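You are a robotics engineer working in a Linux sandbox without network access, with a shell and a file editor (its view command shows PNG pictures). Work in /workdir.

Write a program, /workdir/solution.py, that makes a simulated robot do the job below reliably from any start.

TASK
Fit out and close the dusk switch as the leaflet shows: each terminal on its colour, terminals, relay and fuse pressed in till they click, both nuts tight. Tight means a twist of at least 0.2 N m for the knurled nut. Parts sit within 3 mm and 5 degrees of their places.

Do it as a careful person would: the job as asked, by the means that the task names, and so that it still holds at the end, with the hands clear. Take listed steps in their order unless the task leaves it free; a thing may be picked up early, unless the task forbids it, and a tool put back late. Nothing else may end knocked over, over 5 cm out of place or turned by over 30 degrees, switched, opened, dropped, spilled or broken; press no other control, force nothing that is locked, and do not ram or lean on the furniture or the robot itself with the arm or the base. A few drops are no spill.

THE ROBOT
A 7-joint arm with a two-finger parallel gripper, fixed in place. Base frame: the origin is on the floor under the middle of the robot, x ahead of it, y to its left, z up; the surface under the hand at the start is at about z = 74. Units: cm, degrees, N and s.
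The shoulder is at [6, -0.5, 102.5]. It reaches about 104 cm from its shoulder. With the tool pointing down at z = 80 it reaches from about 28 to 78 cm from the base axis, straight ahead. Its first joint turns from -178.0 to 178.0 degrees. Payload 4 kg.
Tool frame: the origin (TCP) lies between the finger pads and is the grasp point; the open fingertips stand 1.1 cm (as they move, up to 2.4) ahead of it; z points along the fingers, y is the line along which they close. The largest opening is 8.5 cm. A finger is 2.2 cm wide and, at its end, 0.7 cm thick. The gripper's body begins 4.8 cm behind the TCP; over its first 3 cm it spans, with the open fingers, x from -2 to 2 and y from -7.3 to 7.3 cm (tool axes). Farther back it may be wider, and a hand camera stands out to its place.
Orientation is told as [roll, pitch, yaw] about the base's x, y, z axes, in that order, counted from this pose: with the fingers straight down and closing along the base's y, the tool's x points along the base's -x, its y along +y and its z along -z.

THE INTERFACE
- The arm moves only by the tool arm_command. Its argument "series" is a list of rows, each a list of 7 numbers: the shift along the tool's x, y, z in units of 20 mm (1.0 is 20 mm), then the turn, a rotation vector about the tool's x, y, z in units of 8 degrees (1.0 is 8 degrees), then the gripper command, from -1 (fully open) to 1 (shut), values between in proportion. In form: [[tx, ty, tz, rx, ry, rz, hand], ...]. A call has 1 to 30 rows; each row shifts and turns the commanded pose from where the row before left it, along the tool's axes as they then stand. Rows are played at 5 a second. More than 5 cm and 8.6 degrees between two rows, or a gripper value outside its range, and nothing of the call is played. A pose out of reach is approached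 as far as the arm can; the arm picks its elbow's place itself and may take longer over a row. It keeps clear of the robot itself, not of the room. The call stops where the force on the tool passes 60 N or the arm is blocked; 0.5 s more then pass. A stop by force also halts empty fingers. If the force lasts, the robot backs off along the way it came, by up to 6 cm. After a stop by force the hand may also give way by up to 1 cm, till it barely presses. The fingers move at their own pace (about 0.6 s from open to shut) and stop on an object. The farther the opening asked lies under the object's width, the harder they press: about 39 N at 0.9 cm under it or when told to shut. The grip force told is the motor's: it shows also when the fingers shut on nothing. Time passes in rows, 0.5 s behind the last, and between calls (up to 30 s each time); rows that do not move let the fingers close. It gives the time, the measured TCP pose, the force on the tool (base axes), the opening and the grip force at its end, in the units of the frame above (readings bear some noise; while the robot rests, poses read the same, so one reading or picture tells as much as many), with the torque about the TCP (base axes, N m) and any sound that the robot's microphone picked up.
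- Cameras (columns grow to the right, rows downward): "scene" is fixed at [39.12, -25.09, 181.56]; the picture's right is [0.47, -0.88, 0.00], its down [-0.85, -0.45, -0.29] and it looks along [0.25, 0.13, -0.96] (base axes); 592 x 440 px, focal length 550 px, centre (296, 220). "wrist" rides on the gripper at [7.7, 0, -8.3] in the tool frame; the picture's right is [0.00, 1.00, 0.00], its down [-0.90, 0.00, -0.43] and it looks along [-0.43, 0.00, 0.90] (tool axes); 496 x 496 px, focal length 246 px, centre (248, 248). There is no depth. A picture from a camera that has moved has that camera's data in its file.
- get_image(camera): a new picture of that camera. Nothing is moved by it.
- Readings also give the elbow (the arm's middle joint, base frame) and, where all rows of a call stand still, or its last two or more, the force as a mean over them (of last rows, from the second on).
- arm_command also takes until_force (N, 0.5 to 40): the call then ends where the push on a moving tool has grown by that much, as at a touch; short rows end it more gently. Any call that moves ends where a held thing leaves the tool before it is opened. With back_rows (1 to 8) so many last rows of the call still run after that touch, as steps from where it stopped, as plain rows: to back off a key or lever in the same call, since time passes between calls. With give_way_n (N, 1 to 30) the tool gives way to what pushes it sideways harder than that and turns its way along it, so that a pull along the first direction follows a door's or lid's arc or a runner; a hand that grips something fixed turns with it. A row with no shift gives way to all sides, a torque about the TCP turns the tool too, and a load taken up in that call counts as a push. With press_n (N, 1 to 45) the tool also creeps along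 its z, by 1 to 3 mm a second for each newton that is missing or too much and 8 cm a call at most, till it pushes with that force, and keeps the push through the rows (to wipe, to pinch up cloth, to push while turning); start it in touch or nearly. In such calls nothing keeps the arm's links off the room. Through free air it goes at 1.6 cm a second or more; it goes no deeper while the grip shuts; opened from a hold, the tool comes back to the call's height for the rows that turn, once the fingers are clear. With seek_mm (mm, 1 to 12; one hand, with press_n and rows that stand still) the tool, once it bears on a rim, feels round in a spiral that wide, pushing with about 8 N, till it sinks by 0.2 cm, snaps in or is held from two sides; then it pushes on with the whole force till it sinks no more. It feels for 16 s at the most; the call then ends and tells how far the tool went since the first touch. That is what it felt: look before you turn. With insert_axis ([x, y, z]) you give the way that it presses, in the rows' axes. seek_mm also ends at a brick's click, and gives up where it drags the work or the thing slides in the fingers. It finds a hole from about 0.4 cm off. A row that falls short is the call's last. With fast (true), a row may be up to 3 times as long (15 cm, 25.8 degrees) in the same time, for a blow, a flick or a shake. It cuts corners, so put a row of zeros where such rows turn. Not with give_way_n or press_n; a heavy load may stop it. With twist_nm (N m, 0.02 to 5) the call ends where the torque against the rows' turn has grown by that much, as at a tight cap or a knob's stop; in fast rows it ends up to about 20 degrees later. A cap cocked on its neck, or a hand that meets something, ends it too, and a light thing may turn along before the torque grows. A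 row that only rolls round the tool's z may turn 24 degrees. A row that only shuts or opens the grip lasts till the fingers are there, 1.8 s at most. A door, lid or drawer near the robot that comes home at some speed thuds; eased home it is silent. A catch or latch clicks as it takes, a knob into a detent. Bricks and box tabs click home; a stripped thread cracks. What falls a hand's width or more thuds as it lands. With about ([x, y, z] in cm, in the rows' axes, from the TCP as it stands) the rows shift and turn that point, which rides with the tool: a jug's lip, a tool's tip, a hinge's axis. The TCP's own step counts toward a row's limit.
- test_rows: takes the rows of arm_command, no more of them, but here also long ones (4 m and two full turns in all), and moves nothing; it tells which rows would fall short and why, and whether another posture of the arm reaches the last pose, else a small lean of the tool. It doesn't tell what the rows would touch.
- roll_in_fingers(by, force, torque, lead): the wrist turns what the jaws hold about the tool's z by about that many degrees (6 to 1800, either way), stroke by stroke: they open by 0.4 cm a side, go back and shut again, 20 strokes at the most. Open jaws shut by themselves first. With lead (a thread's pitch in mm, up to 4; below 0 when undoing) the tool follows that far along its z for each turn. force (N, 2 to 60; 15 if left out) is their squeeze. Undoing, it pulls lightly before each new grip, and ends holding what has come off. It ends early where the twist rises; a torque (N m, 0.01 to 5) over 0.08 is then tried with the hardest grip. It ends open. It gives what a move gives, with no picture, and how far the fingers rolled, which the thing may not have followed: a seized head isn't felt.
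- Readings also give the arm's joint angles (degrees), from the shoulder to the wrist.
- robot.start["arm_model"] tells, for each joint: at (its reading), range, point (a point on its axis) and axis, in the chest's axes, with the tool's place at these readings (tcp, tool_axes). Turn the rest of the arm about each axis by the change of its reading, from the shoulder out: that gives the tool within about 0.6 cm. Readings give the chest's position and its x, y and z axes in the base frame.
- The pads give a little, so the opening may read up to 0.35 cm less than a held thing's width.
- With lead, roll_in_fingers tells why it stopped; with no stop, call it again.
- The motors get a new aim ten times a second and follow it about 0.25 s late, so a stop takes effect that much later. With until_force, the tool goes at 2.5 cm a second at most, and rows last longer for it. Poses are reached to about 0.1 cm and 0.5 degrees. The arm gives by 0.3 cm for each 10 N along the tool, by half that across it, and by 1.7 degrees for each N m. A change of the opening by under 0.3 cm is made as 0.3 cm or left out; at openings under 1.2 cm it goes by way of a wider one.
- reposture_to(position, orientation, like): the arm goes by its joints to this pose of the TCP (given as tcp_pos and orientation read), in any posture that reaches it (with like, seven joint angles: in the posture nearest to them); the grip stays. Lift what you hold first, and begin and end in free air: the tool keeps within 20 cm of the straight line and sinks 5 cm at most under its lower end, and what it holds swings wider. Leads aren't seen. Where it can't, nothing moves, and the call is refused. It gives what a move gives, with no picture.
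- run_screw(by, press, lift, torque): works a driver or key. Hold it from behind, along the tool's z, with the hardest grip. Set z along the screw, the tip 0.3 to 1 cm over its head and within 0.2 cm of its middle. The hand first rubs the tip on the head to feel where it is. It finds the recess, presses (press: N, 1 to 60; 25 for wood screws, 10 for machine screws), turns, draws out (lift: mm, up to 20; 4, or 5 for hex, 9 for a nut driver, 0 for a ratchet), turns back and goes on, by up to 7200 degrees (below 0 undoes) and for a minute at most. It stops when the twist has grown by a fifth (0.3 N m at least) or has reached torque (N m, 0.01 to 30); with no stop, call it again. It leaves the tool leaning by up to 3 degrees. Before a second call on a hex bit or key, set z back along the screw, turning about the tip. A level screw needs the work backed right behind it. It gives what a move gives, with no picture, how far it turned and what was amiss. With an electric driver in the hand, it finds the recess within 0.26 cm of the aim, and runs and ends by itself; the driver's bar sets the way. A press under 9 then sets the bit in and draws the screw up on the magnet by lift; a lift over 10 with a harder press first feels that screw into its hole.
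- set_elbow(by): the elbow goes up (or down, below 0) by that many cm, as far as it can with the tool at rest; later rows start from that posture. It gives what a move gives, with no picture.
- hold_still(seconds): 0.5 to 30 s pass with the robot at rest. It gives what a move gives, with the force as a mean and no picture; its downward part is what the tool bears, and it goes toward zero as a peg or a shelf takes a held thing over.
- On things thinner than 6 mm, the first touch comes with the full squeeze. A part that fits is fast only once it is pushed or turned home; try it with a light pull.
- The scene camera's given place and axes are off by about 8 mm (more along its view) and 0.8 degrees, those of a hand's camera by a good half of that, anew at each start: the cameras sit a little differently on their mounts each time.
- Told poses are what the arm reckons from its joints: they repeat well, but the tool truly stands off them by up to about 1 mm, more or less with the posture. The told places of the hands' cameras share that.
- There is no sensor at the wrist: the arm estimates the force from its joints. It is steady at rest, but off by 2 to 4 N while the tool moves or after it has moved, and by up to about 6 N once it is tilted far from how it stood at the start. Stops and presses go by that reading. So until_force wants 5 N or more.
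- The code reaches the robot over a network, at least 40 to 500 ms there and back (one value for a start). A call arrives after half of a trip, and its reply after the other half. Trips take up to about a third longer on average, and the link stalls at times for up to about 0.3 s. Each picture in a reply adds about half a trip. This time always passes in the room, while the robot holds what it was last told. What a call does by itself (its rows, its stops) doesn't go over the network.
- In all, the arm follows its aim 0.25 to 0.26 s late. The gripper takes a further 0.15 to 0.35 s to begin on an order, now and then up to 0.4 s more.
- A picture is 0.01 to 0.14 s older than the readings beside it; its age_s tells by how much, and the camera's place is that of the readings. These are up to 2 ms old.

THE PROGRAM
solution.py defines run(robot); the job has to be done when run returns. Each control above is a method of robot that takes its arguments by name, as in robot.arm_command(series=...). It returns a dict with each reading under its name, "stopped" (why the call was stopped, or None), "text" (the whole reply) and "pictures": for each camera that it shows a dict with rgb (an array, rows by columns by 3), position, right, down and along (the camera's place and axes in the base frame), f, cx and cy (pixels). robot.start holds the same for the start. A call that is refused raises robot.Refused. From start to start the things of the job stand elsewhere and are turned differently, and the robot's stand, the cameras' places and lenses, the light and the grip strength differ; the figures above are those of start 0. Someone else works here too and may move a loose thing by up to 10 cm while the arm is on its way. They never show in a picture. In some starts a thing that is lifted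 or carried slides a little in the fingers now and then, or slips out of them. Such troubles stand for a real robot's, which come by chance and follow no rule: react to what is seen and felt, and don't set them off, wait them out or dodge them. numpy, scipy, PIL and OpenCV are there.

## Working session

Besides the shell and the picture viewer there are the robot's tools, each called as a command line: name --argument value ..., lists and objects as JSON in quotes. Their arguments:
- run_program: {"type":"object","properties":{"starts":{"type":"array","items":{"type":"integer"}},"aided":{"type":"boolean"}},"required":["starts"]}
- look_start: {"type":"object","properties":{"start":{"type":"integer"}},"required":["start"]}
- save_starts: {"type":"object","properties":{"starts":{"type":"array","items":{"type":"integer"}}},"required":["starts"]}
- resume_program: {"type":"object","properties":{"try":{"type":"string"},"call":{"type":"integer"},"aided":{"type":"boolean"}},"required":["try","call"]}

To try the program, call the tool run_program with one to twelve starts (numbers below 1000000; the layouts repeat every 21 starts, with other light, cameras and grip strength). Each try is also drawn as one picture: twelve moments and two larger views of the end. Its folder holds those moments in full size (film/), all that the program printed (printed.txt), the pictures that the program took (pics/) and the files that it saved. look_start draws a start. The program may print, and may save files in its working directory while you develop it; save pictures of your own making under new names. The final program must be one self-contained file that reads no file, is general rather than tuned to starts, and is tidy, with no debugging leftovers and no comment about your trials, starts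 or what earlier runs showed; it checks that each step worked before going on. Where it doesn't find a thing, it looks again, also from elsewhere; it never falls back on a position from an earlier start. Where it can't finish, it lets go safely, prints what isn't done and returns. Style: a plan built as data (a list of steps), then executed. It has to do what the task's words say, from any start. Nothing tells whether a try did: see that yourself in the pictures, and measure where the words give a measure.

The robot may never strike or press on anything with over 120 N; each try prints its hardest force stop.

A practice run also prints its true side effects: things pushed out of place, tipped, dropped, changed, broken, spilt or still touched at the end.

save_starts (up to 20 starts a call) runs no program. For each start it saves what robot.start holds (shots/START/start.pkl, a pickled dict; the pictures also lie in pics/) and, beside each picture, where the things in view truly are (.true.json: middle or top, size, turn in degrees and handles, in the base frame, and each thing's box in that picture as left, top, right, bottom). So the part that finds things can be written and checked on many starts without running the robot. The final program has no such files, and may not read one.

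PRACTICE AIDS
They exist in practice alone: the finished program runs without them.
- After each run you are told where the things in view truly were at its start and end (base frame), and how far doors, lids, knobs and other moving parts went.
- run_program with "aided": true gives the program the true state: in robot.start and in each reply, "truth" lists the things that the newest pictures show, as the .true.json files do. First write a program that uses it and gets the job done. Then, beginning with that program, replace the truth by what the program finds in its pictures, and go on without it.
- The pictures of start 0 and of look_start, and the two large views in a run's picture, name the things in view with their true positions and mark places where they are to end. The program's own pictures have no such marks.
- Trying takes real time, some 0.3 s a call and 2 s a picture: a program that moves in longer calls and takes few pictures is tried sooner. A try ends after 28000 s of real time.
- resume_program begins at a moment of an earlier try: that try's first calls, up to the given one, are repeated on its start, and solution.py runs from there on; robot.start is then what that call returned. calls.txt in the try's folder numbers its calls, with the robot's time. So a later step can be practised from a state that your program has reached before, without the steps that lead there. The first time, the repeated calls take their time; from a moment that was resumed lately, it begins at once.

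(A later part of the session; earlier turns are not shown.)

```bash
cd /workdir && cat src/e_find.py src/f_scout.py
```

```text
# ----------------------------------------------------------------------------- finding things in pictures
GRID = 0.4
GRID_POINTS = np.stack(np.meshgrid(np.arange(24, 104, GRID), np.arange(-90, 56, GRID), [0.0], indexing='ij'), -1)[:, :, 0]
FACES = (np.eye(4), turn(X, 90), turn(Y, 90))
CUBE_TURNS = [pose(R) for R in Rotation.create_group('O').as_matrix()]


def top_view(views, colour, height, blockers=()):
    """A map of one colour on a level plane, as the mean over the pictures; NaN where none shows the place."""
    points = GRID_POINTS + height * Z
    total, count = np.zeros((2, *points.shape[:2]))
    for view in views:
        pixels = view.pixels(points)
        steep = view.eye[2] - height > 0.5 * np.linalg.norm(points - view.eye, axis=2)
        seen = view.shows(pixels) & steep
        for thing in blockers:
            seen &= sample(shadow(view, thing.shape.corners, thing.pose), pixels, cv2.INTER_NEAREST) == 0
        total += sample(view.tint(colour), pixels) * seen
        count += seen
    return np.where(count > 0, total / np.maximum(count, 1), np.nan)


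def shadow(view, corners, T):
    """The mask of a convex thing in a picture."""
    mask = np.zeros_like(view.free)
    points = apply(T, corners)
    points = points[apply(inv(view.pose), points)[:, 2] > 1]
    if len(points):
        cv2.fillConvexPoly(mask, cv2.convexHull(np.round(8 * view.pixels(points)).astype(np.int32)), 1, shift=3)
    return mask


def peaks(field, apart, least):
    """Grid indices of the highest local maxima of a map."""
    found = np.argwhere((field == ndimage.maximum_filter(field, int(2 * apart / GRID) | 1)) & (field > least))
    kept = []
    for index in sorted(map(tuple, found), key=lambda index: -field[index]):
        if all(np.hypot(*np.subtract(index, other)) * GRID > apart for other in kept):
            kept.append(index)
    return kept


def find_rectangles(field, size, count=3):
    """Places and yaws at which a rectangle of that size stands out most from a map."""
    field = np.nan_to_num(field, nan=-0.3).astype(np.float32)
    reach = int((np.hypot(*size) / 2 + 2.5) / GRID)
    u, v = np.mgrid[-reach:reach + 1, -reach:reach + 1] * GRID
    yaws, scores = np.arange(0, 180, 4), []
    for c, s in zip(np.cos(np.radians(yaws)), np.sin(np.radians(yaws))):
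        outside = np.maximum(np.abs(c * u + s * v) - size[0] / 2, np.abs(c * v - s * u) - size[1] / 2)
        inner, ring = outside < 0, (outside > 0) & (outside < 2)
        kernel = (inner / inner.sum() - ring / ring.sum()).astype(np.float32)
        scores.append(cv2.filter2D(field, -1, kernel, borderType=cv2.BORDER_REPLICATE))
    best, which = np.max(scores, axis=0), np.argmax(scores, axis=0)
    return [(*GRID_POINTS[index][:2], yaws[which[index]]) for index in peaks(best, 3, 0.5)[:count]]


def best_fit(shape, guesses, views, freedom=FLAT, blockers=()):
    """The best borne out of the poses fitted from several guesses, and its support."""
    fits = [fit_edges(shape, T, views, freedom, (9, 7, 5, 4, 3, 2, 2, 1.5), blockers) for T in guesses]
    return max(((edge_support(shape, T, views, blockers), T) for T in fits), key=itemgetter(0), default=(0, None))


def find_leaflet(views):
    """How well the leaflet is borne out and its pose, by its pale sheet, which faces the robot and leans back."""
    across, up = (g.ravel() for g in np.meshgrid(np.linspace(-23.5, 23.5, 29), np.linspace(-3.6, 21, 12)))
    inside = (np.abs(across) < 21) & (up > 0)
    weights = np.where(inside, 1 / inside.sum(), -1 / (~inside).sum())
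    places = np.array(list(itertools.product(np.arange(60, 102, 1.5), np.arange(-60, 30, 1.5), [TABLE + 0.1])))
    guesses = []
    for yaw in range(-110, -69, 5):
        stance = turn(Z, yaw) @ turn(X, -30)
        spots = places[:, None] + apply(stance, np.outer(across, X) + np.outer(up, Z))
        scores = sum(sample(view.tint('pale'), view.pixels(spots)) @ weights for view in views) / len(views)
        guesses.append((scores.max(), shift(places[scores.argmax()]) @ stance))
    return best_fit(LEAFLET, [T for _, T in sorted(guesses, key=itemgetter(0))[-3:]], views, (3, 3, 1, 0.03, 0.03, 0.5))


def find_blobs(views, colour, blockers, least):
    """Spots on the table where a small thing of that colour may lie, the likeliest first."""
    heights, fields = TABLE + np.array([0.9, 1.7, 2.5]), []
    for height in heights:
        seen = top_view(views, colour, height, blockers)
        here = ndimage.gaussian_filter(np.nan_to_num(seen, nan=-1), 0.45 / GRID)
        around = ndimage.gaussian_filter(np.nan_to_num(seen, nan=0), 3 / GRID)
        fields.append((here - 2 * np.maximum(around + 0.6, 0)) - 9 * (np.linalg.norm(GRID_POINTS, axis=2) > 98))
    return [GRID_POINTS[index] + heights[np.argmax(fields, axis=0)[index]] * Z
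            for index in peaks(np.max(fields, axis=0), 1.6, least)]


def coverage(kind, rotations, places, views, colour):
    """For many poses: the body's area in the pictures that has the colour, less the area that hasn't."""
    points, normals = kind.skin
    points = np.einsum('nij,mj->nmi', rotations, points) + places[:, None]
    total = 0
    for view in views:
        facing = np.maximum(unit(view.eye - places[0]) @ rotations @ normals.T, 0)
        total = total + (sample(view.tint(colour), view.pixels(points)) * facing).sum(1)
    return total / len(views)


def rough_pose(kind, spot, views, colour, face, leaning, seed):
    """A random search for the pose in which the body covers most of its colour, lying on a face or leaning."""
    rng, count = np.random.default_rng(seed), 600
    give = np.array([leaning, leaning, 1])
    rotations = (Rotation.from_rotvec(rng.normal(size=(count, 3)) * give * (0.4, 0.4, 0)).as_matrix()
                 @ spin(Z, rng.uniform(0, 2 * np.pi, count)) @ face[:3, :3])
    places = spot + rng.normal(size=(count, 3)) * (0.4, 0.4, 0.6)
    for spread in (0.3, 0.22, 0.16, 0.11, 0.08):
        best = np.argsort(-coverage(kind, rotations, places, views, colour))[:25]
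        parents = np.r_[best, rng.choice(best, 225)]
        noise = rng.normal(size=(250, 6)) * spread * (np.arange(250) >= 25)[:, None]
        rotations = Rotation.from_rotvec(noise[:, 3:] * give).as_matrix() @ rotations[parents]
        places = places[parents] + noise[:, :3]
    best = coverage(kind, rotations, places, views, colour).argmax()
    return pose(rotations[best], places[best])


def colour_support(kind, T, views, colour):
    """How well the body's outline parts the colour from its surroundings (-1 to 1)."""
    corners, scores = outline(kind.body)[:, 0], []
    for view in views:
        inside = shadow(view, corners, T) & view.free
        ring = shadow(view, corners * (1 + 0.4 / kind.body[3:6]), T) & view.free & ~inside
        if inside.sum() > 20 and ring.sum() > 20:
            scores.append((view.tint(colour)[inside > 0].mean() - view.tint(colour)[ring > 0].mean()) / 2)
    return np.mean(scores) if scores else -1


def refit(kind, colour, guess, views, world, ignore=()):
    """How well the pictures bear out a part near a guessed pose (about 1 when right), and its fitted pose."""
    blockers = [thing for thing in world.others(*ignore) if thing.name in ('case', 'lid', 'electrics board')]
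    T = fit_edges(kind.shape, guess, views, FREE, (5, 4, 3, 2, 1.5), blockers)
    floating = abs(world.clearance(kind.shape, T, ignore))
    return (0.8 * edge_support(kind.shape, T, views, blockers) + 0.6 * colour_support(kind, T, views, colour)
            - 0.3 * np.clip(floating - 0.2, 0, 1)), T


def locate(kind, colour, spot, views, world, ignore=()):
    """Like refit for a part in any pose near a spot; also tells the lead over the best other way round."""
    fits, rng = [], np.random.default_rng(0)

    def fit(guess, level):
        if level:
            guess = turn_onto(guess, Z)
            guess = shift(0, 0, world.ground(guess[:3, 3]) - apply(guess, kind.shape.corners)[:, 2].min()) @ guess
        fits.append(refit(kind, colour, guess, views, world, ignore))
        return fits[-1]

    for seed, level in enumerate((True, False) * 2):
        _, rough = max((fit(rough_pose(kind, spot, views, colour, face, not level, seed), level) for face in FACES),
                       key=itemgetter(0))
        guesses = []
        for T in (rough @ cube for cube in CUBE_TURNS):
            if not any(kind.same(T, other, 1, 20) for other in guesses):
                guesses.append(T)
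        cover = coverage(kind, np.array(guesses)[:, :3, :3], np.array(guesses)[:, :3, 3], views, colour)
        for T in itertools.compress(guesses, cover >= cover.max() - 0.5 * abs(cover.max())):
            fit(T, level)
        for _ in range(8):
            merit, T = max(fits, key=itemgetter(0))
            if 0.45 < merit < 0.9:
                fit(nudge(T, rng.normal(size=6) * (0.25, 0.25, 0.15, 0.1, 0.1, 0.2)), level)
        merit, T = max(fits, key=itemgetter(0))
        if merit > (0.95 if seed else 1.05) or merit < 0.25:
            break
    return merit, T, merit - max([m for m, other in fits if not kind.same(T, other, 1, 30)], default=0)
# ----------------------------------------------------------------------------- looking around
LEVEL_ROLLS = (-20, 0, 20, 160, 180, 200)
CLOSE_SIDES = ((180, 30), (65, 30), (295, 30), (0, 30), (125, 45), (235, 45), (180, 5))
BOARDS = {'electrics board': ELECTRICS_BOARD, 'closing board': CLOSING_BOARD}


class Scout:
    """Finds the things of the job with the hand camera and keeps the world up to date."""

    def __init__(self, arm):
        self.arm, self.world = arm, arm.world
        self.fitted = set()
        self.bays = {}

    def pictures(self, *looks):
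        return [view for view in (self.arm.look(*look) for look in looks) if view]

    def missing(self):
        return [part for part in PARTS.values() if part.name not in self.world.things]

    def still_there(self, name, views):
        """Whether a large thing stands where it was; it is struck from the world if not."""
        thing = self.world.things.get(name)
        if thing:
            support, T = best_fit(thing.shape, [thing.pose], views, blockers=self.world.others(name))
            if support > 0.35 and np.less(gap(T, thing.pose), (0.8, 3)).all():
                return True
            del self.world.things[name]
        return False

    def find_case(self):
        """Finds the leaflet and the case from afar, then measures the case from close by."""
        for y in (-12, 10, -34):
            views = self.pictures(((66, y, TABLE), 180, 28, 46, LEVEL_ROLLS), ((78, y, TABLE), 180, 42, 46, LEVEL_ROLLS))
            if not self.bays and views:
                self.arm.camera.balance(views[0], GRID_POINTS[20:130:3, ::3].reshape(-1, 3) + TABLE * Z)
            support, T = find_leaflet(views)
            if support > 0.4:
                self.world.put('leaflet', LEAFLET, T)
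            pale = top_view(views[:1], 'pale', TABLE + 1.5, self.world.others(*PARTS, *BOARDS))
            guesses = [flat_pose(x, y, TABLE, yaw + quarter) for x, y, yaw in find_rectangles(pale, (17, 13.6))
                       for quarter in (0, 90, 180, 270)]
            support, T = best_fit(CASE, guesses, views[:1])
            if support > 0.35 and self.measure_case(T):
                return
        raise Trouble("the case wasn't found")

    def measure_case(self, T):
        """Fits the case and the camera's seat to pictures from four sides, and reads the bays' colours."""
        self.world.put('case', CASE, T)
        views = self.pictures(*((T[:3, 3] + 2 * Z, bearing, slant, 22, (roll - 20, roll, roll + 20))
                                for bearing, slant, roll in ((180, 30, 300), (90, 22, 40), (0, 10, 130), (270, 22, 220))))
        seat = self.arm.camera.seat
        T = fit_edges(CASE, T, views, (3, 3, 0.05, 0, 0, 0.5), (14, 12, 10, 8, 6, 4, 3, 2, 2, 1.5), calibrate=not self.bays)
        if len(views) < 3 or edge_support(CASE, T, views) < 0.45:
            self.arm.camera.seat = seat
            del self.world.things['case']
            return False
        self.world.put('case', CASE, T)
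        for name in self.fitted:
            self.world.put(name, PARTS[name].kind.shape, T @ self.world.seats[name])
        if not self.bays:
            self.arm.camera.balance(views[2], apply(T, np.r_[circle(0, 0, 11, 0), circle(0, 0, 12, 0)][:, 0]))
            self.bays = max((dict(zip(order, BAYS_X)) for order in itertools.permutations(('yellow', 'black', 'red'))),
                            key=lambda bays: sum(self.mark_support(colour, x, views) for colour, x in bays.items()))
        return True

    def mark_support(self, colour, x, views):
        """How much of a colour the floor shows on both sides of a bay."""
        case = self.world.things['case']
        points = apply(case.pose, [(x + dx, y, FLOOR + 0.05) for dx in (-0.3, 0, 0.3) for y in (-2.5, -2.2, 2.2, 2.5)])
        return sum(sample(view.tint(colour), view.pixels(points)[None])[0] @ in_sight(view, points, [case]) for view in views)

    def find_lid(self, views):
        pale = top_view(views, 'pale', TABLE + 3.4, self.world.others(*PARTS, *BOARDS))
        for x, y, yaw in find_rectangles(pale, (14, 9)):
            support, T = best_fit(LID, [flat_pose(x, y, TABLE + z, yaw) for z in (0, BOARD_TOP)], views, (3, 3, 0.5, 0.02, 0.02, 0.5))
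            if support > 0.4:
                self.world.put('lid', LID, T)
                if self.inspect(PARTS['lid']):
                    return

    def find_boards(self, views):
        places = find_rectangles(top_view(views, 'board', TABLE + BOARD_TOP, self.world.others(*PARTS, *BOARDS)), (22, 28), 4)
        for name, shape in BOARDS.items():
            if name not in self.world.things:
                taken = [self.world.things[other].pose[:2, 3] for other in BOARDS if other in self.world.things]
                guesses = [flat_pose(x, y, TABLE, yaw + half) for x, y, yaw in places for half in (0, 180)
                           if all(np.linalg.norm(other - (x, y)) > 20 for other in taken)]
                support, T = best_fit(shape, guesses, views, blockers=self.world.others())
                if support > 0.45:
                    self.world.put(name, shape, T)

    def close_ups(self, spot, distance=17):
        """Pictures of a spot from one side after another."""
        for bearing, slant in CLOSE_SIDES:
            view = self.arm.look(spot, heading(spot) + bearing, slant, distance)
            if view and in_sight(view, spot[None] + 0.5 * Z, self.world.others(*PARTS.keys() - {'lid'}, 'lid'))[0]:
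                yield view

    def inspect(self, part):
        """Measures a part anew from close by; it is struck from the world if it isn't near its last place."""
        guess, kind, views = self.world.things[part.name].pose, part.kind, []
        middle = apply(guess, kind.body[:3])
        for view in self.close_ups(middle, 14 + 2 * kind.body[3:6].max()):
            views.append(view)
            if len(views) >= 2:
                merit, T = refit(kind, part.colour, guess, views, self.world, [part.name])
                if merit > 0.85 and kind.same(T, guess, 1, 15):
                    self.world.put(part.name, kind.shape, T, views)
                    return True
            if len(views) >= 3:
                break
        del self.world.things[part.name]
        return part.name != 'lid' and self.identify(part.colour, middle, views) and part.name in self.world.things

    def identify(self, colour, spot, views=()):
        """Looks which missing part of that colour lies at a spot, and puts it into the world."""
        wanted = {part.kind: part for part in reversed(self.missing()) if part.colour == colour}
        views, more = list(views), self.close_ups(spot)
        merit = 0
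        while view := next(more, None):
            views.append(view)
            if len(views) >= 3:
                (merit, T, lead), kind = max(((locate(kind, colour, spot, views, self.world), kind) for kind in wanted),
                                             key=lambda found: found[0][0])
                if merit < 0.6 or (merit > 0.85 and lead > 0.06) or len(views) >= 6:
                    break
        if merit < 0.78 or any(np.linalg.norm(thing.pose[:3, 3] - T[:3, 3]) < 1 for thing in self.world.others()):
            return False
        self.world.put(wanted[kind].name, kind.shape, T, views)
        return True

    def seems_gone(self, part, views):
        """Whether the pictures that show a small part's place show nothing of its colour there."""
        points = apply(self.world.things[part.name].pose, part.kind.skin[0] * 0.7)
        shown = [sample(view.tint(part.colour), view.pixels(points)[None]).mean() for view in views
                 if in_sight(view, points[::20], self.world.others(part.name)).all()]
        return bool(shown) and max(shown) < -0.4

    def search_rounds(self):
        """Looks at the table: on both sides of the case first, then from other sides and farther off."""
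        centre = self.world.things['case'].pose[:3, 3]
        yield [(centre + (2, y, 0), bearing, 14, 36, rolls) for y in (25, -25)
               for bearing, rolls in ((200, (80, 90, 100)), (160, (260, 270, 280)))]
        yield [(centre + (x, y, 0), bearing, 25, 30) for x, y, bearing in ((2, 25, 130), (-16, 0, 90), (2, -25, 230))]
        yield [(centre + (x, y, 0), 180 + 2 * y, 20, 30) for x in (-15, 12) for y in (40, 14, -14, -40)]

    def survey(self):
        """Makes sure that the world knows where everything is."""
        if 'case' not in self.world.things:
            self.find_case()
        for looks in self.search_rounds():
            views = self.pictures(*looks)
            if 'lid' not in self.fitted and not self.still_there('lid', views):
                self.find_lid(views)
            if not all([self.still_there(name, views) for name in BOARDS]):
                self.find_boards(views)
            for part in PARTS.values():
                if part.name in self.world.things.keys() - self.fitted - {'lid'} and self.seems_gone(part, views):
                    self.inspect(part)
            for colour in dict.fromkeys(part.colour for part in self.missing() if part.name != 'lid'):
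                for spot in find_blobs(views, colour, self.world.others(*PARTS.keys() - {'lid'}, *BOARDS), -0.7)[:6]:
                    known = [apply(inv(thing.pose), spot) for thing in self.world.others() if thing.name in PARTS]
                    if any(part.colour == colour for part in self.missing()) and all(np.linalg.norm(p) > 1.6 for p in known):
                        self.identify(colour, spot)
            if not self.missing():
                return
```

```bash
cd /workdir && cat src/g_plan.py src/h_job.py dev/trace.py dev/x1.py dev/build.py dev/tplan.py dev/env.py
```

```text
# ----------------------------------------------------------------------------- choosing grasps
MARGINS = ((0.6, 0.4), (0.45, 0.25), (0.3, 0.08))
STEEPEST = 66


@dataclass
class Move:
    """Takes a part by a grasp (the tool's pose in its frame) to a goal, with the openings before and after."""
    grasp: np.ndarray
    width: float
    opening: float
    release: float
    goal: np.ndarray
    final: bool


def way_up(tool):
    """The steepest way up that stays between the fingers."""
    return unit(Z - tool[2, 1] * tool[:3, 1])


def hover_over(tool):
    """The pose from which the hand comes to a grasp, with the part in the camera's sight."""
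    return shift(3 * way_up(tool)) @ tool @ shift(0, 0, -2.5)


class Planner:
    """Finds the next move that brings a part nearer to its seat: to it, onto its feet, or to a better place."""

    def __init__(self, arm):
        self.kinematics, self.world = arm.kinematics, arm.world
        self.known_fits = {}

    def next_move(self, part, seats):
        self.known_fits.clear()
        T, stands = self.world.things[part.name].pose, self.stands(part)
        at_seat = next((margin for margin in MARGINS
                        if any(self.transfer(part, seat, [seat], margin, margin, final=True) for seat in seats[:2])), None)
        for margin in MARGINS if at_seat else ():
            def seating(start):
                return self.transfer(part, start, seats, margin, at_seat, final=True)

            def standing(start):
                return self.transfer(part, start, stands, margin, margin, seating)

            moves = itertools.chain((way(T) for way in (seating, standing)),
                                    (self.transfer(part, T, beds, margin, margin, standing) for beds in self.beds(part, T)))
            if move := next(filter(None, moves), None):
                return move
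        raise Trouble(f'there is no way to move the {part.name}')

    def aside(self, part, grasp, width):
        """A move that puts a held part down on the table as it is held."""
        self.known_fits.clear()
        goals = [] if part.kind is FUSE_KIND else self.stands(part)
        goals += itertools.chain(*self.beds(part, np.eye(4)))
        for goal in sorted(goals, key=lambda goal: lean(goal @ grasp @ DOWN)):
            if self.kinematics.effort(goal @ grasp, hover_over(goal @ grasp)) < 4 and self.hand_fits(part, goal @ grasp, width, MARGINS[-1]):
                return Move(grasp, width, width + 0.8, width + 0.8, goal, False)
        raise Trouble(f'there is no place to put the {part.name} down')

    def spots(self, part):
        """The three freest places on the table in front of the boards."""
        def room(spot):
            clear = min(thing.shape.distance(apply(inv(thing.pose), [spot + Z]))[0] for thing in self.world.others(part.name))
            return min(clear - part.kind.shape.high[:2].max(), 9) - 0.3 * abs(np.linalg.norm(spot[:2]) - 46) - 0.02 * abs(spot[1])

        kept = []
        for spot in sorted((np.array([x, y, TABLE]) for x in range(33, 60, 3) for y in range(-45, 36, 3)), key=room)[::-1]:
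            if len(kept) < 3 and all(np.linalg.norm(spot - other) > 8 for other in kept):
                kept.append(spot)
        return kept

    def rests(self, part, stance, yaws):
        """Poses in which the part rests on free places of the table, turned by yaws from the robot's line of sight."""
        height = -apply(stance, part.kind.shape.corners)[:, 2].min()
        poses = [shift(spot + height * Z) @ turn(Z, heading(spot) + yaw) @ stance for spot in self.spots(part) for yaw in yaws]
        return [T for T in poses if self.world.clearance(part.kind.shape, shift(Z) @ T, [part.name]) > 0.9]

    def stands(self, part):
        """Poses in which the part stands upright; the fuse does so only in the board's slot."""
        if part.kind is FUSE_KIND:
            slot = self.world.things['electrics board'].pose @ FUSE_POCKET
            return [slot @ twin for twin in part.kind.twins]
        return self.rests(part, np.eye(4), range(0, 360, 30))

    def beds(self, part, T):
        """For each side that the part can lie on, its present one first: poses with its top to the left or right."""
        for side in sorted(part.kind.sides, key=lambda side: -T[2, :3] @ side):
            yield self.rests(part, pose(np.array([Z, np.cross(side, Z), side])), (100, -100, 125, -125))

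    def candidates(self, part, start, goal, final):
        """Indices of the grasps that keep the hand over the table at both poses, the most promising first."""
        grasps = part.kind.grasps
        cost = -grasps.firmness
        for T, steepest in ((start, STEEPEST), (goal, 1 if final else STEEPEST)):
            rows = T[2] @ grasps.tools
            leans = np.degrees(np.arccos(np.clip(-rows[:, 2], -1, 1)))
            floor = max(apply(T, part.kind.shape.corners)[:, 2].min(), TABLE)
            allowed = leans < steepest
            for width in np.unique(grasps.widths):
                these = allowed & (grasps.widths == width)
                allowed[these] = (rows[these, :3] @ hand_shape(round(width, 1)).corners.T).min(1) + rows[these, 3] > floor + 0.13
            cost = np.where(allowed, cost + 0.25 * (leans / 60) ** 2, np.inf)
        return np.argsort(cost)[:np.isfinite(cost).sum()]

    def hand_fits(self, part, tool, width, margin):
        """Whether the hand, shut on the part and open, has room at a pose and on its way there."""
        key = (tool.tobytes(), margin)
        if key not in self.known_fits:
            play, room = margin
            raised, hover = shift(room * way_up(tool)) @ tool, hover_over(tool)
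            places = [(raised, room), (tool, 0.1)] + [(shift(k * (hover - raised)[:3, 3]) @ raised, room) for k in (0.3, 0.6, 1)]
            self.known_fits[key] = all(self.world.clearance(hand_shape(round(opening, 1)), T, [part.name], least) >= least
                                       for T, least in places for opening in (width + 2 * play, width))
        return self.known_fits[key]

    def transfer(self, part, start, goals, margin, goal_margin, onward=None, final=False):
        """The best move from a pose to one of some goals that all have the same side up, or None."""
        grasps = part.kind.grasps
        efforts, prospects = {}, {}

        def effort(k, tool):
            key = (k, *np.round(tool[:3, :3], 2).ravel())
            if key not in efforts:
                efforts[key] = self.kinematics.effort(tool, hover_over(tool))
            return efforts[key]

        def has_prospects(k):
            if k not in prospects:
                prospects[k] = onward is None or onward(goals[k]) is not None
            return prospects[k]

        for index in self.candidates(part, start, goals[0], final)[:2500] if goals else ():
            grasp, width = grasps.tools[index], grasps.widths[index]
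            if effort(None, start @ grasp) > 2.5 or not self.hand_fits(part, start @ grasp, width, margin):
                continue
            ranked = sorted((effort(k, goal @ grasp) + gap(start, goal)[1] / 500 + k / 100, k) for k, goal in enumerate(goals))
            for k in (k for cost, k in ranked if cost < 2.5 and prospects.get(k, True)):
                if self.hand_fits(part, goals[k] @ grasp, width, goal_margin) and has_prospects(k):
                    return Move(grasp, width, width + 2 * margin[0], width + 2 * goal_margin[0], goals[k], final)
        return None
# ----------------------------------------------------------------------------- handling the parts
IN_HAND = (0.3, 0.03, 0.3, 0.01, 0.15, 0.01)


class Job:
    """The steps of the work, each of which checks its own result."""

    def __init__(self, robot):
        self.world = World()
        self.arm = Arm(robot, self.world)
        self.scout = Scout(self.arm)
        self.planner = Planner(self.arm)

    def pick(self, part, move):
        """Takes the part by the planned grasp, after a last look from right over it, and lifts it."""
        arm, thing = self.arm, self.world.things[part.name]
        tool = thing.pose @ move.grasp
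        arm.travel(shift(3 * Z) @ hover_over(tool), tool)
        arm.grip(move.opening)
        arm.settle(hover_over(tool), 0.2)
        view = arm.picture()
        if colour_support(part.kind, thing.pose, [view], part.colour) < 0.25:
            raise Trouble(f"the {part.name} isn't where it was")
        T = fit_edges(part.kind.shape, thing.pose, [*thing.views[-3:], view], FREE, (2, 1.5), self.world.others(part.name))
        tool = T @ move.grasp
        if not arm.line(shift(0.4 * way_up(tool)) @ tool, until_force=14):
            raise Trouble(f'the hand met something on its way to the {part.name}')
        arm.settle(tool)
        arm.grip(move.width - 1)
        held = inv(arm.tool) @ T
        held[1, 3] = inv(move.grasp)[1, 3]
        arm.load = Thing(part.name, part.kind.shape, held)
        del self.world.things[part.name]
        self.check_hold(part, move)
        arm.line(shift(6 * way_up(tool)) @ arm.tool, 1.2)
        self.check_hold(part, move)

    def check_hold(self, part, move):
        if not -0.45 < self.arm.opening - move.width < 0.25:
            raise Trouble(f"the {part.name} isn't held as it should be")

    def sight(self, part, host):
        """Measures how the part sits in the hand and, in the same picture, where its host stands."""
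        arm = self.arm
        view, tool = arm.picture(), arm.tool
        T = fit_edges(part.kind.shape, tool @ arm.load.pose, [view], IN_HAND, (5, 4, 3, 2, 1.5), axes=tool[:3, :3])
        arm.load.pose = inv(tool) @ T
        if host:
            host = self.world.things[host]
            blockers = [Thing(part.name, part.kind.shape, T), *self.world.others(host.name)]
            host.pose = fit_edges(host.shape, host.pose, [view], (0.3, 0.3, 0.03, 0, 0, 0.02), (4, 3, 2, 1.5), blockers)

    def carry(self, part, move, host, height):
        """Brings the part to that height over its goal; gives the tool's pose for the goal itself."""
        arm = self.arm
        local = inv(self.world.things[host].pose) @ move.goal if host else move.goal
        tool = move.goal @ inv(arm.load.pose)
        arm.travel(shift((height + 4) * Z) @ tool, tool)
        for rise in (1, 0, 0, 0):
            self.check_hold(part, move)
            arm.settle(shift((height + rise) * Z) @ tool, 0.1 if rise else 0.03, 1.2)
            self.sight(part, host)
            aimed, tool = tool, (self.world.things[host].pose @ local if host else local) @ inv(arm.load.pose)
            if np.less(gap(aimed @ arm.load.pose, tool @ arm.load.pose), (0.06, 1) if host else (0.3, 3)).all() and not (rise and host):
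                break
        arm.settle(shift(height * Z) @ tool, 0.03, 1.2)
        return tool

    def let_go(self, part, move):
        arm = self.arm
        self.world.put(part.name, part.kind.shape, arm.tool @ arm.load.pose)
        arm.grip(move.release)
        arm.load = None
        arm.line(hover_over(arm.tool), 1.0)

    def set_down(self, part, move):
        """Puts the part down on the table, or the fuse into the board's slot."""
        arm = self.arm
        if part.kind is FUSE_KIND and lean(move.goal) < 1:
            self.lower_in(part, self.carry(part, move, 'electrics board', part.kind.entry + 0.4))
        else:
            tool = self.carry(part, move, None, 0.8)
            arm.line(shift(-0.1 * Z) @ tool, 0.15, until_force=7)
        self.let_go(part, move)

    def lower_in(self, part, tool):
        arm = self.arm
        arm.line(tool, 0.15, until_force=8)
        if (arm.tool - tool)[2, 3] > part.kind.entry - 0.35:
            arm.rest(2, press_n=12, seek_mm=3, insert_axis=(-Z @ arm.tool[:3, :3]).tolist())

    def recover(self):
        """After a trouble: frees the hand, putting down what it still holds, and rises clear of everything."""
        arm = self.arm
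        if arm.load and arm.opening < arm.asked + 0.4:
            arm.load = None
        if not arm.load and arm.clearance(arm.tool) < 0.5:
            arm.grip(max(arm.opening, arm.asked) + 0.5)
        arm.line(shift(max(0, TABLE + 14 - arm.tool[2, 3]) * Z) @ arm.tool, 1.2)
        if arm.load:
            part = PARTS[arm.load.name]
            self.set_down(part, self.planner.aside(part, inv(arm.load.pose), arm.opening))
        arm.grip(4)

    def fit(self, part, seat):
        for _ in range(6):
            if not self.scout.inspect(part):
                raise Trouble(f"the {part.name} isn't where it was")
            place = self.world.things['case'].pose @ seat
            move = self.planner.next_move(part, [place @ twin for twin in part.kind.twins])
            self.pick(part, move)
            if move.final:
                break
            self.set_down(part, move)
        tool = self.carry(part, move, 'case', part.kind.entry + 0.4)
        self.lower_in(part, tool)
        return move, tool
# dev tracing
import pickle,time,base64,zlib
np.set_printoptions(precision=2,suppress=True,linewidth=200)
KNOWN={'clock','tcp_pos','orientation','wrist_force','mean force','moment','gripper_width','finger_force','joint angles','elbow',"joints allow a turn about the tool's z of",'chest position','chest axes'}
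class Spy:
    def __init__(s,robot,n=0):
        s.r=robot; s.n=n; s.start=robot.start; s.Refused=robot.Refused; s.verbose=False; s.truth=None
    def __getattr__(s,k):
        def f(**a):
            s.n+=1; r=getattr(s.r,k)(**a)
            if r.get('truth'): s.truth=r['truth']
            odd=[l for l in r['text'].split('\n') if l.strip() and l.split(':')[0] not in KNOWN]
            if (s.verbose or odd) and k!='get_image':
                print(f" #{s.n} {k[:4]}",{q:v for q,v in a.items() if q not in('series','like','position','orientation','insert_axis')} or '',np.array(r['tcp_pos']),'F',np.round(r['wrist_force']),'w',r['gripper_width'],' / '.join(odd).split('; the commanded')[0][:200] if len(odd)==1 else ' / '.join(o[:130] for o in odd))
            return r
        return f
def overlay(view,items,centre,s=3,half=70):
    c=view.pixels(np.array(centre,float)); A=np.array([[s,0,(half-c[0])*s],[0,s,(half-c[1])*s]])
    im=cv2.warpAffine(np.clip(view.rgb*(0.7+0.3*view.free[...,None]),0,255).astype('u1'),A,(int(2*half*s),int(2*half*s)),flags=cv2.INTER_CUBIC)
    for (sh,T),col in zip(items,[(255,0,255),(0,255,255)]):
        for u in view.pixels(apply(T,sh.seen_from(apply(inv(T),view.eye))[0]))@A[:,:2].T+A[:,2]: cv2.circle(im,tuple(np.round(np.clip(u,-1e4,1e4)).astype(int)),1,col,-1)
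    return im
def true_near(spy,p,word):
    c=[x for x in spy.truth or [] if word in x['name']]
    x=min(c,key=lambda x:np.linalg.norm(p-x['centre']),default=None)
    return f"true{np.array(x['centre'])-p} tilt{x['tilt']}" if x else ''
def wrap(cls,name,after=None,before=None):
    f=getattr(cls,name)
    def g(self,*a,**k):
        b=before(self,*a,**k) if before else None
        r=f(self,*a,**k)
        if after: after(self,r,b,*a,**k)
        return r
    setattr(cls,name,g)
def keep_view(self,r,b): self.last=r
wrap(Arm,'picture',keep_view)
def after_sight(self,r,b,part,host):
    a=self.arm; T=a.tool@a.load.pose; sp=a.robot; v=a.last
    d=a.load.pose@inv(b[0]); m=f"#{sp.n} sight {part.name} d{(a.load.pose-b[0])[:3,3]} ry{np.degrees(Rotation.from_matrix(d[:3,:3]).as_rotvec()[1]):.1f} e{edge_support(part.kind.shape,T,[v]):.2f} {true_near(sp,apply(T,part.kind.shape.middle),part.name.split()[-1])}/{lean(T):.0f}"
    it=[(part.kind.shape,T)]
    if host:
        h=self.world.things[host]; it.append((h.shape,h.pose)); m+=f" host d{(h.pose-b[1])[:3,3]} {heading(h.pose[:3,0])-heading(b[1][:3,0]):.1f}"
    print(m); cv2.imwrite(f'ov_{sp.n:04d}.png',overlay(v,it,T[:3,3],*((3,70) if part.name!='lid' else (1.2,175)))[...,::-1])
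    pickle.dump(dict(told=v.told,seat=v.camera.seat,grey=v.camera.grey,rgb=v.rgb.astype('u1'),tool=v.tool,opening=a.opening,f=v.f,centre=v.centre,before=b[0],after=a.load.pose,part=part.name,host=host,world={k:t.pose for k,t in self.world.things.items()},truth=sp.truth),open(f'sight_{sp.n:04d}.pkl','wb'))
wrap(Job,'sight',after_sight,lambda self,part,host:(self.arm.load.pose.copy(),self.world.things[host].pose.copy() if host else None))
def after_plan(self,m,b,part,seats):
    T=self.world.things[part.name].pose
    print(f"plan {part.name} at{T[:3,3]} lean{lean(T):.0f} w{m.width:.1f}/{m.opening:.1f}/{m.release:.1f} tilt {lean(T@m.grasp@DOWN):.0f}>{lean(m.goal@m.grasp@DOWN):.0f} goal{m.goal[:3,3]} lean{lean(m.goal):.0f}",'FINAL'*m.final,'%.0fs'%(time.process_time()-b))
wrap(Planner,'next_move',after_plan,lambda *a:time.process_time())
def save(job,tag):
    a=job.arm; n=a.robot.n
    pickle.dump(dict(n=n,world={k:t.pose for k,t in job.world.things.items()},seats=job.world.seats,seat=a.camera.seat,grey=a.camera.grey,asked=a.asked,load=a.load and (a.load.name,a.load.pose),fitted=job.scout.fitted,bays=job.scout.bays,start={k:v for k,v in job.first.items() if k not in('pictures','truth','text')}),open(f'state_{n}.pkl','wb'))
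    print(f'== {tag} #{n} clock {a.reading["clock"]:.0f} cpu {time.process_time():.0f}')
ALL={'case':CASE,'leaflet':LEAFLET,**BOARDS,**{k:p.kind.shape for k,p in PARTS.items()}}
def make(robot,state=None):
    spy=Spy(robot)
    if state:
        st=pickle.loads(zlib.decompress(base64.b64decode(state))); spy.start=st['start']; spy.n=st['n']
    job=Job(spy); job.first=spy.start
    if state:
        a=job.arm; a.reading=robot.start if 'tcp_pos' in robot.start else a.reading
        for k,T in st['world'].items(): job.world.put(k,ALL[k],T)
        job.world.seats=st['seats']; a.camera.seat,a.camera.grey,a.asked=st['seat'],st['grey'],st['asked']; job.scout.fitted,job.scout.bays=st['fitted'],st['bays']
        if st['load']: a.load=Thing(st['load'][0],ALL[st['load'][0]],st['load'][1])
    return job
def run(robot):
    job=make(robot,STATE); a=job.arm; sp=a.robot
    if not STATE:
        a.reposture(np.array([np.clip(heading(a.tool[:3,3]),-30,30),15,0,88,0,77,90. if a.joints[6]>0 else -90.]))
        job.scout.survey(); print(job.scout.bays,[p.name for p in job.scout.missing()]); save(job,'survey')
    wrap(Job,'lower_in',None,lambda self,*x:setattr(sp,'verbose',True))
    for name,seat in [('yellow terminal',shift(-.4,0,3.1)),('fuse',shift(3,-2.2,3.88))]:
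        part=PARTS[name]
        for i in range(4):
            try:
                move,tool=job.fit(part,seat); break
            except Trouble as t:
                print('TROUBLE',t); job.recover(); job.scout.survey()
        print('seat',tool[:3,3]); save(job,'lowered')
        for f in(10,20,30,40): a.rest(8,press_n=f)
        print(a.reading['text'][-300:],list(a.reading))
        a.rest(2); a.play([[0,0,-.3,0,0,0]]); job.let_go(part,move); sp.verbose=False; job.scout.inspect(part); T=job.world.things[part.name].pose
        print((inv(job.world.things['case'].pose)@T)[:3,3],lean(T)); job.scout.fitted.add(name); save(job,name)
import glob,sys,base64,zlib
def source(extra=()):
    return '\n\n'.join(open(f).read() for f in sorted(glob.glob('/workdir/src/*.py'))+list(extra))
if __name__=='__main__':
    st=[a for a in sys.argv[1:] if a.endswith('.pkl')]; ex=[a for a in sys.argv[1:] if a.endswith('.py')]
    s=source(ex)
    if ex: s+='\nSTATE=%r\n'%(base64.b64encode(zlib.compress(open(st[0],'rb').read())).decode() if st else None)
    open('/workdir/solution.py','w').write(s)
from env import *
out=pickle.load(open('loc.pkl','rb')); start=pickle.load(open('/workdir/shots/0/start.pkl','rb'))
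SEATS={**{f'{c} terminal':shift(x,0,3.1) for c,x in zip(('yellow','black','red'),BAYS_X)},'relay':shift(3,1.5,4.18),'fuse':shift(3,-2.2,3.88),'first grommet':shift(6.8,0,2.95),'second grommet':shift(-6.8,0,2.95),'lid':shift(0,0,4),'first nut':shift(0,5.6,7.75),'second nut':shift(0,-5.6,7.75)}
class A: pass
for d in RUNS:
    if len(sys.argv)>1 and d.split('start')[1] not in sys.argv[1].split(','): continue
    L,tr,cam,w=setup(d); a=A(); a.world=w; a.kinematics=Kinematics(start); pl=Planner(a)
    for (r,tag),(col,m,T) in out.items():
        if r==d and m>.8:
            p=[p for p in PARTS.values() if p.kind is NAMES[tag[0]][0] and p.colour==col and p.name not in w.things][0]; w.put(p.name,p.kind.shape,T)
    msg=[]
    for n,seat in SEATS.items():
        if n not in w.things: continue
        p=PARTS[n]; seat=w.things['case'].pose@seat; m=n.split()[-1][:4]+':'; t0=time.time()
        for i in range(4):
            T=w.things[n].pose
            try: mv=pl.next_move(p,[seat@t for t in p.kind.twins])
            except Trouble: m+='FAIL'; break
            m+='%d>%d%s'%(round(lean(T@mv.grasp@DOWN)),round(lean(mv.goal@mv.grasp@DOWN)),{1.2:'',.9:'!',.6:'!!'}[round(mv.opening-mv.width,1)]+{1.2:'',.9:'?',.6:'??'}[round(mv.release-mv.width,1)])+(',' if not mv.final else ''); w.put(n,p.kind.shape,mv.goal)
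            if mv.final: break
        w.put(n,p.kind.shape,seat); msg.append(m+('(%ds)'%(time.time()-t0) if time.time()-t0>4 else ''))
    print(d.split('start')[1],*msg)
import sys,pickle,glob,json,time,os; sys.path.insert(0,'/workdir/dev')
import build; open('/tmp/sol_dev.py','w').write(build.source()); sys.path.insert(0,'/tmp')
sys.dont_write_bytecode=True
from sol_dev import *
import sol_dev as S
from mont import mont
np.set_printoptions(precision=2,suppress=True,linewidth=170)
def draw(view,items,s=3,half=60,centre=None):
    c=view.pixels(items[0][1][:3,3] if centre is None else np.array(centre,float))
    A=np.array([[s,0,(half-c[0])*s],[0,s,(half-c[1])*s]])
    im=cv2.warpAffine(np.clip(view.rgb*(0.75+0.25*view.free[...,None]),0,255).astype('u1'),A,(int(2*half*s),int(2*half*s)),flags=cv2.INTER_CUBIC)
    for sh,T in items:
        P,_=sh.seen_from(apply(inv(T),view.eye))
        for u in view.pixels(apply(T,P))@A[:,:2].T+A[:,2]:
            cv2.circle(im,tuple(np.round(np.clip(u,-1e4,1e4)).astype(int)),0 if s<4 else 1,(255,0,255),-1)
    return im
def loadrun(d,cam=None):
    log,truth=pickle.load(open(d+'/log.pkl','rb')); cam=cam or Camera()
    F=sorted(glob.glob(d+'/pics/*wrist.png'))[1:]; assert len(F)==len(log),(len(F),len(log))
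    class Lazy(dict):
        def __missing__(s,k):
            p=json.load(open(s['f'][:-4]+'.json')); p['rgb']=cv2.imread(s['f'])[...,::-1].copy()
            s['v']=View(p,cam,s['tool'],s['opening']); return s['v']
    return [Lazy(l,f=f) for l,f in zip(log,F)],truth,cam
RUNS=sorted(glob.glob('/workdir/runs/00[56]_start*'),key=lambda d:int(d.split('start')[1]))
SHAPES={'case':CASE,'leaflet':LEAFLET,'lid':LID,'electrics board':ELECTRICS_BOARD,'closing board':CLOSING_BOARD}
def setup(d):
    L,tr,cam=loadrun(d); seat,grey,P=pickle.load(open('/workdir/dev/big.pkl','rb'))[d]; cam.seat,cam.grey=seat,grey
    w=World()
    for k,T in P.items(): w.put(k,SHAPES[k],T)
    return L,tr,cam,w
NAMES={'rail terminal':(TERMINAL_KIND,['red','yellow','black']),'plug-in relay':(RELAY_KIND,['blue']),'plug-in fuse':(FUSE_KIND,['green']),'slide-in grommet':(GROMMET_KIND,['black']),'knurled nut':(NUT_KIND,['yellow'])}
```

View /workdir/start0/pics/000_scene.png

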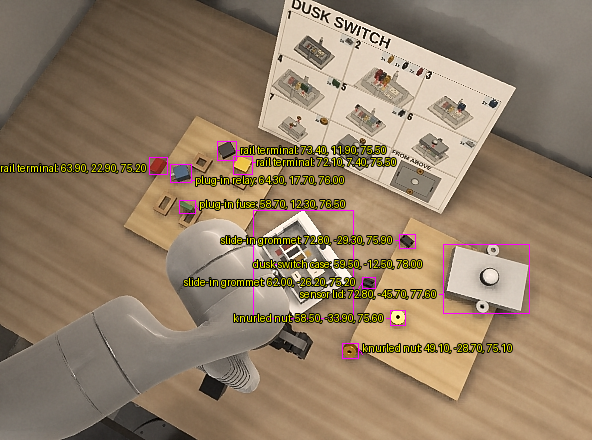

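```bash
cd /workdir && ls runs runs/007_start0 pics | head -80; ls runs/007_start0/pics | head -20; cat shots/0/pics/*scene.true.json | head -c 3000; ls /tmp/*.png
```

```text
pics:

runs:
002_start7
003_start7
004_start7
004_start8
005_start0
005_start5
006_start1
006_start12
006_start13
006_start16
006_start19
006_start3
006_start4
006_start6
006_start8
006_start9
007_start0
008_start0
009_start0
010_start0
011_start0
012_start0

runs/007_start0:
calls.txt
film
film.png
ov_0153.png
pics
printed.txt
sight_0153.pkl
solution.py
state_131.pkl
000_scene.json
000_scene.png
000_wrist.json
000_wrist.png
005_wrist.json
005_wrist.png
008_wrist.json
008_wrist.png
012_wrist.json
012_wrist.png
016_wrist.json
016_wrist.png
020_wrist.json
020_wrist.png
024_wrist.json
024_wrist.png
028_wrist.json
028_wrist.png
032_wrist.json
032_wrist.png
{"time_s": 0.0, "things": [{"name": "dusk switch case", "centre": [59.5, -12.5, 78.0], "size": [17.0, 13.6, 8.1], "yaw": -118.0, "tilt": 0, "foot_top_z": [74.0, 82.1], "box": [253, 210, 353, 318]}, {"name": "slide-in grommet", "centre": [62.0, -26.2, 75.2], "size": [1.3, 2.4, 2.0], "yaw": -175.0, "tilt": 90, "foot_top_z": [74.0, 76.4], "box": [362, 277, 375, 288]}, {"name": "slide-in grommet", "centre": [72.8, -29.3, 75.9], "size": [1.3, 2.4, 2.0], "yaw": -15.0, "tilt": 0, "foot_top_z": [74.9, 76.9], "box": [399, 234, 415, 248]}, {"name": "sensor lid", "centre": [72.8, -45.7, 77.6], "size": [14.0, 13.5, 5.5], "yaw": 102.0, "tilt": 0, "foot_top_z": [74.9, 80.4], "box": [443, 244, 529, 313]}, {"name": "rail terminal", "centre": [63.9, 22.9, 75.2], "size": [1.2, 2.6, 3.0], "yaw": 89.0, "tilt": 90, "foot_top_z": [74.0, 76.3], "box": [149, 157, 167, 174]}, {"name": "rail terminal", "centre": [73.4, 11.9, 75.5], "size": [1.2, 2.6, 3.0], "yaw": -27.0, "tilt":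 90, "foot_top_z": [74.9, 76.1], "box": [217, 141, 236, 160]}, {"name": "rail terminal", "centre": [72.1, 7.4, 75.5], "size": [1.2, 2.6, 3.0], "yaw": 88.0, "tilt": 90, "foot_top_z": [74.9, 76.1], "box": [233, 156, 252, 174]}, {"name": "plug-in relay", "centre": [64.3, 17.7, 76.0], "size": [2.6, 2.2, 3.8], "yaw": 46.0, "tilt": 90, "foot_top_z": [74.9, 77.1], "box": [170, 164, 191, 182]}, {"name": "plug-in fuse", "centre": [58.7, 12.3, 76.5], "size": [2.9, 0.9, 3.2], "yaw": -91.0, "tilt": 0, "foot_top_z": [74.9, 78.1], "box": [179, 200, 195, 213]}, {"name": "knurled nut", "centre": [49.1, -28.7, 75.1], "size": [2.6, 2.6, 1.5], "yaw": -100.0, "tilt": 42, "foot_top_z": [73.5, 76.7], "box": [342, 343, 358, 358]}, {"name": "knurled nut", "centre": [58.5, -33.9, 75.6], "size": [2.6, 2.6, 1.5], "yaw": 85.0, "tilt": 0, "foot_top_z": [74.9, 76.4], "box": [390, 310, 405, 325]}]}/tmp/m.png
/tmp/m1.png
/tmp/m2.png
/tmp/m_scene0.png
/tmp/m_scene1.png
/tmp/m_scene2.png
/tmp/m_scene3.png
/tmp/m_wrist0.png
/tmp/m_wrist1.png
/tmp/m_wrist2.png
/tmp/m_wrist3.png
```

```bash
cd /workdir && python3 -c "
import cv2
im=cv2.imread('runs/007_start0/pics/008_wrist.png'); print(im.shape)
cv2.imwrite('/tmp/m.png',cv2.resize(im,None,fx=2,fy=2,interpolation=cv2.INTER_CUBIC))"
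```

```text
(496, 496, 3)
```

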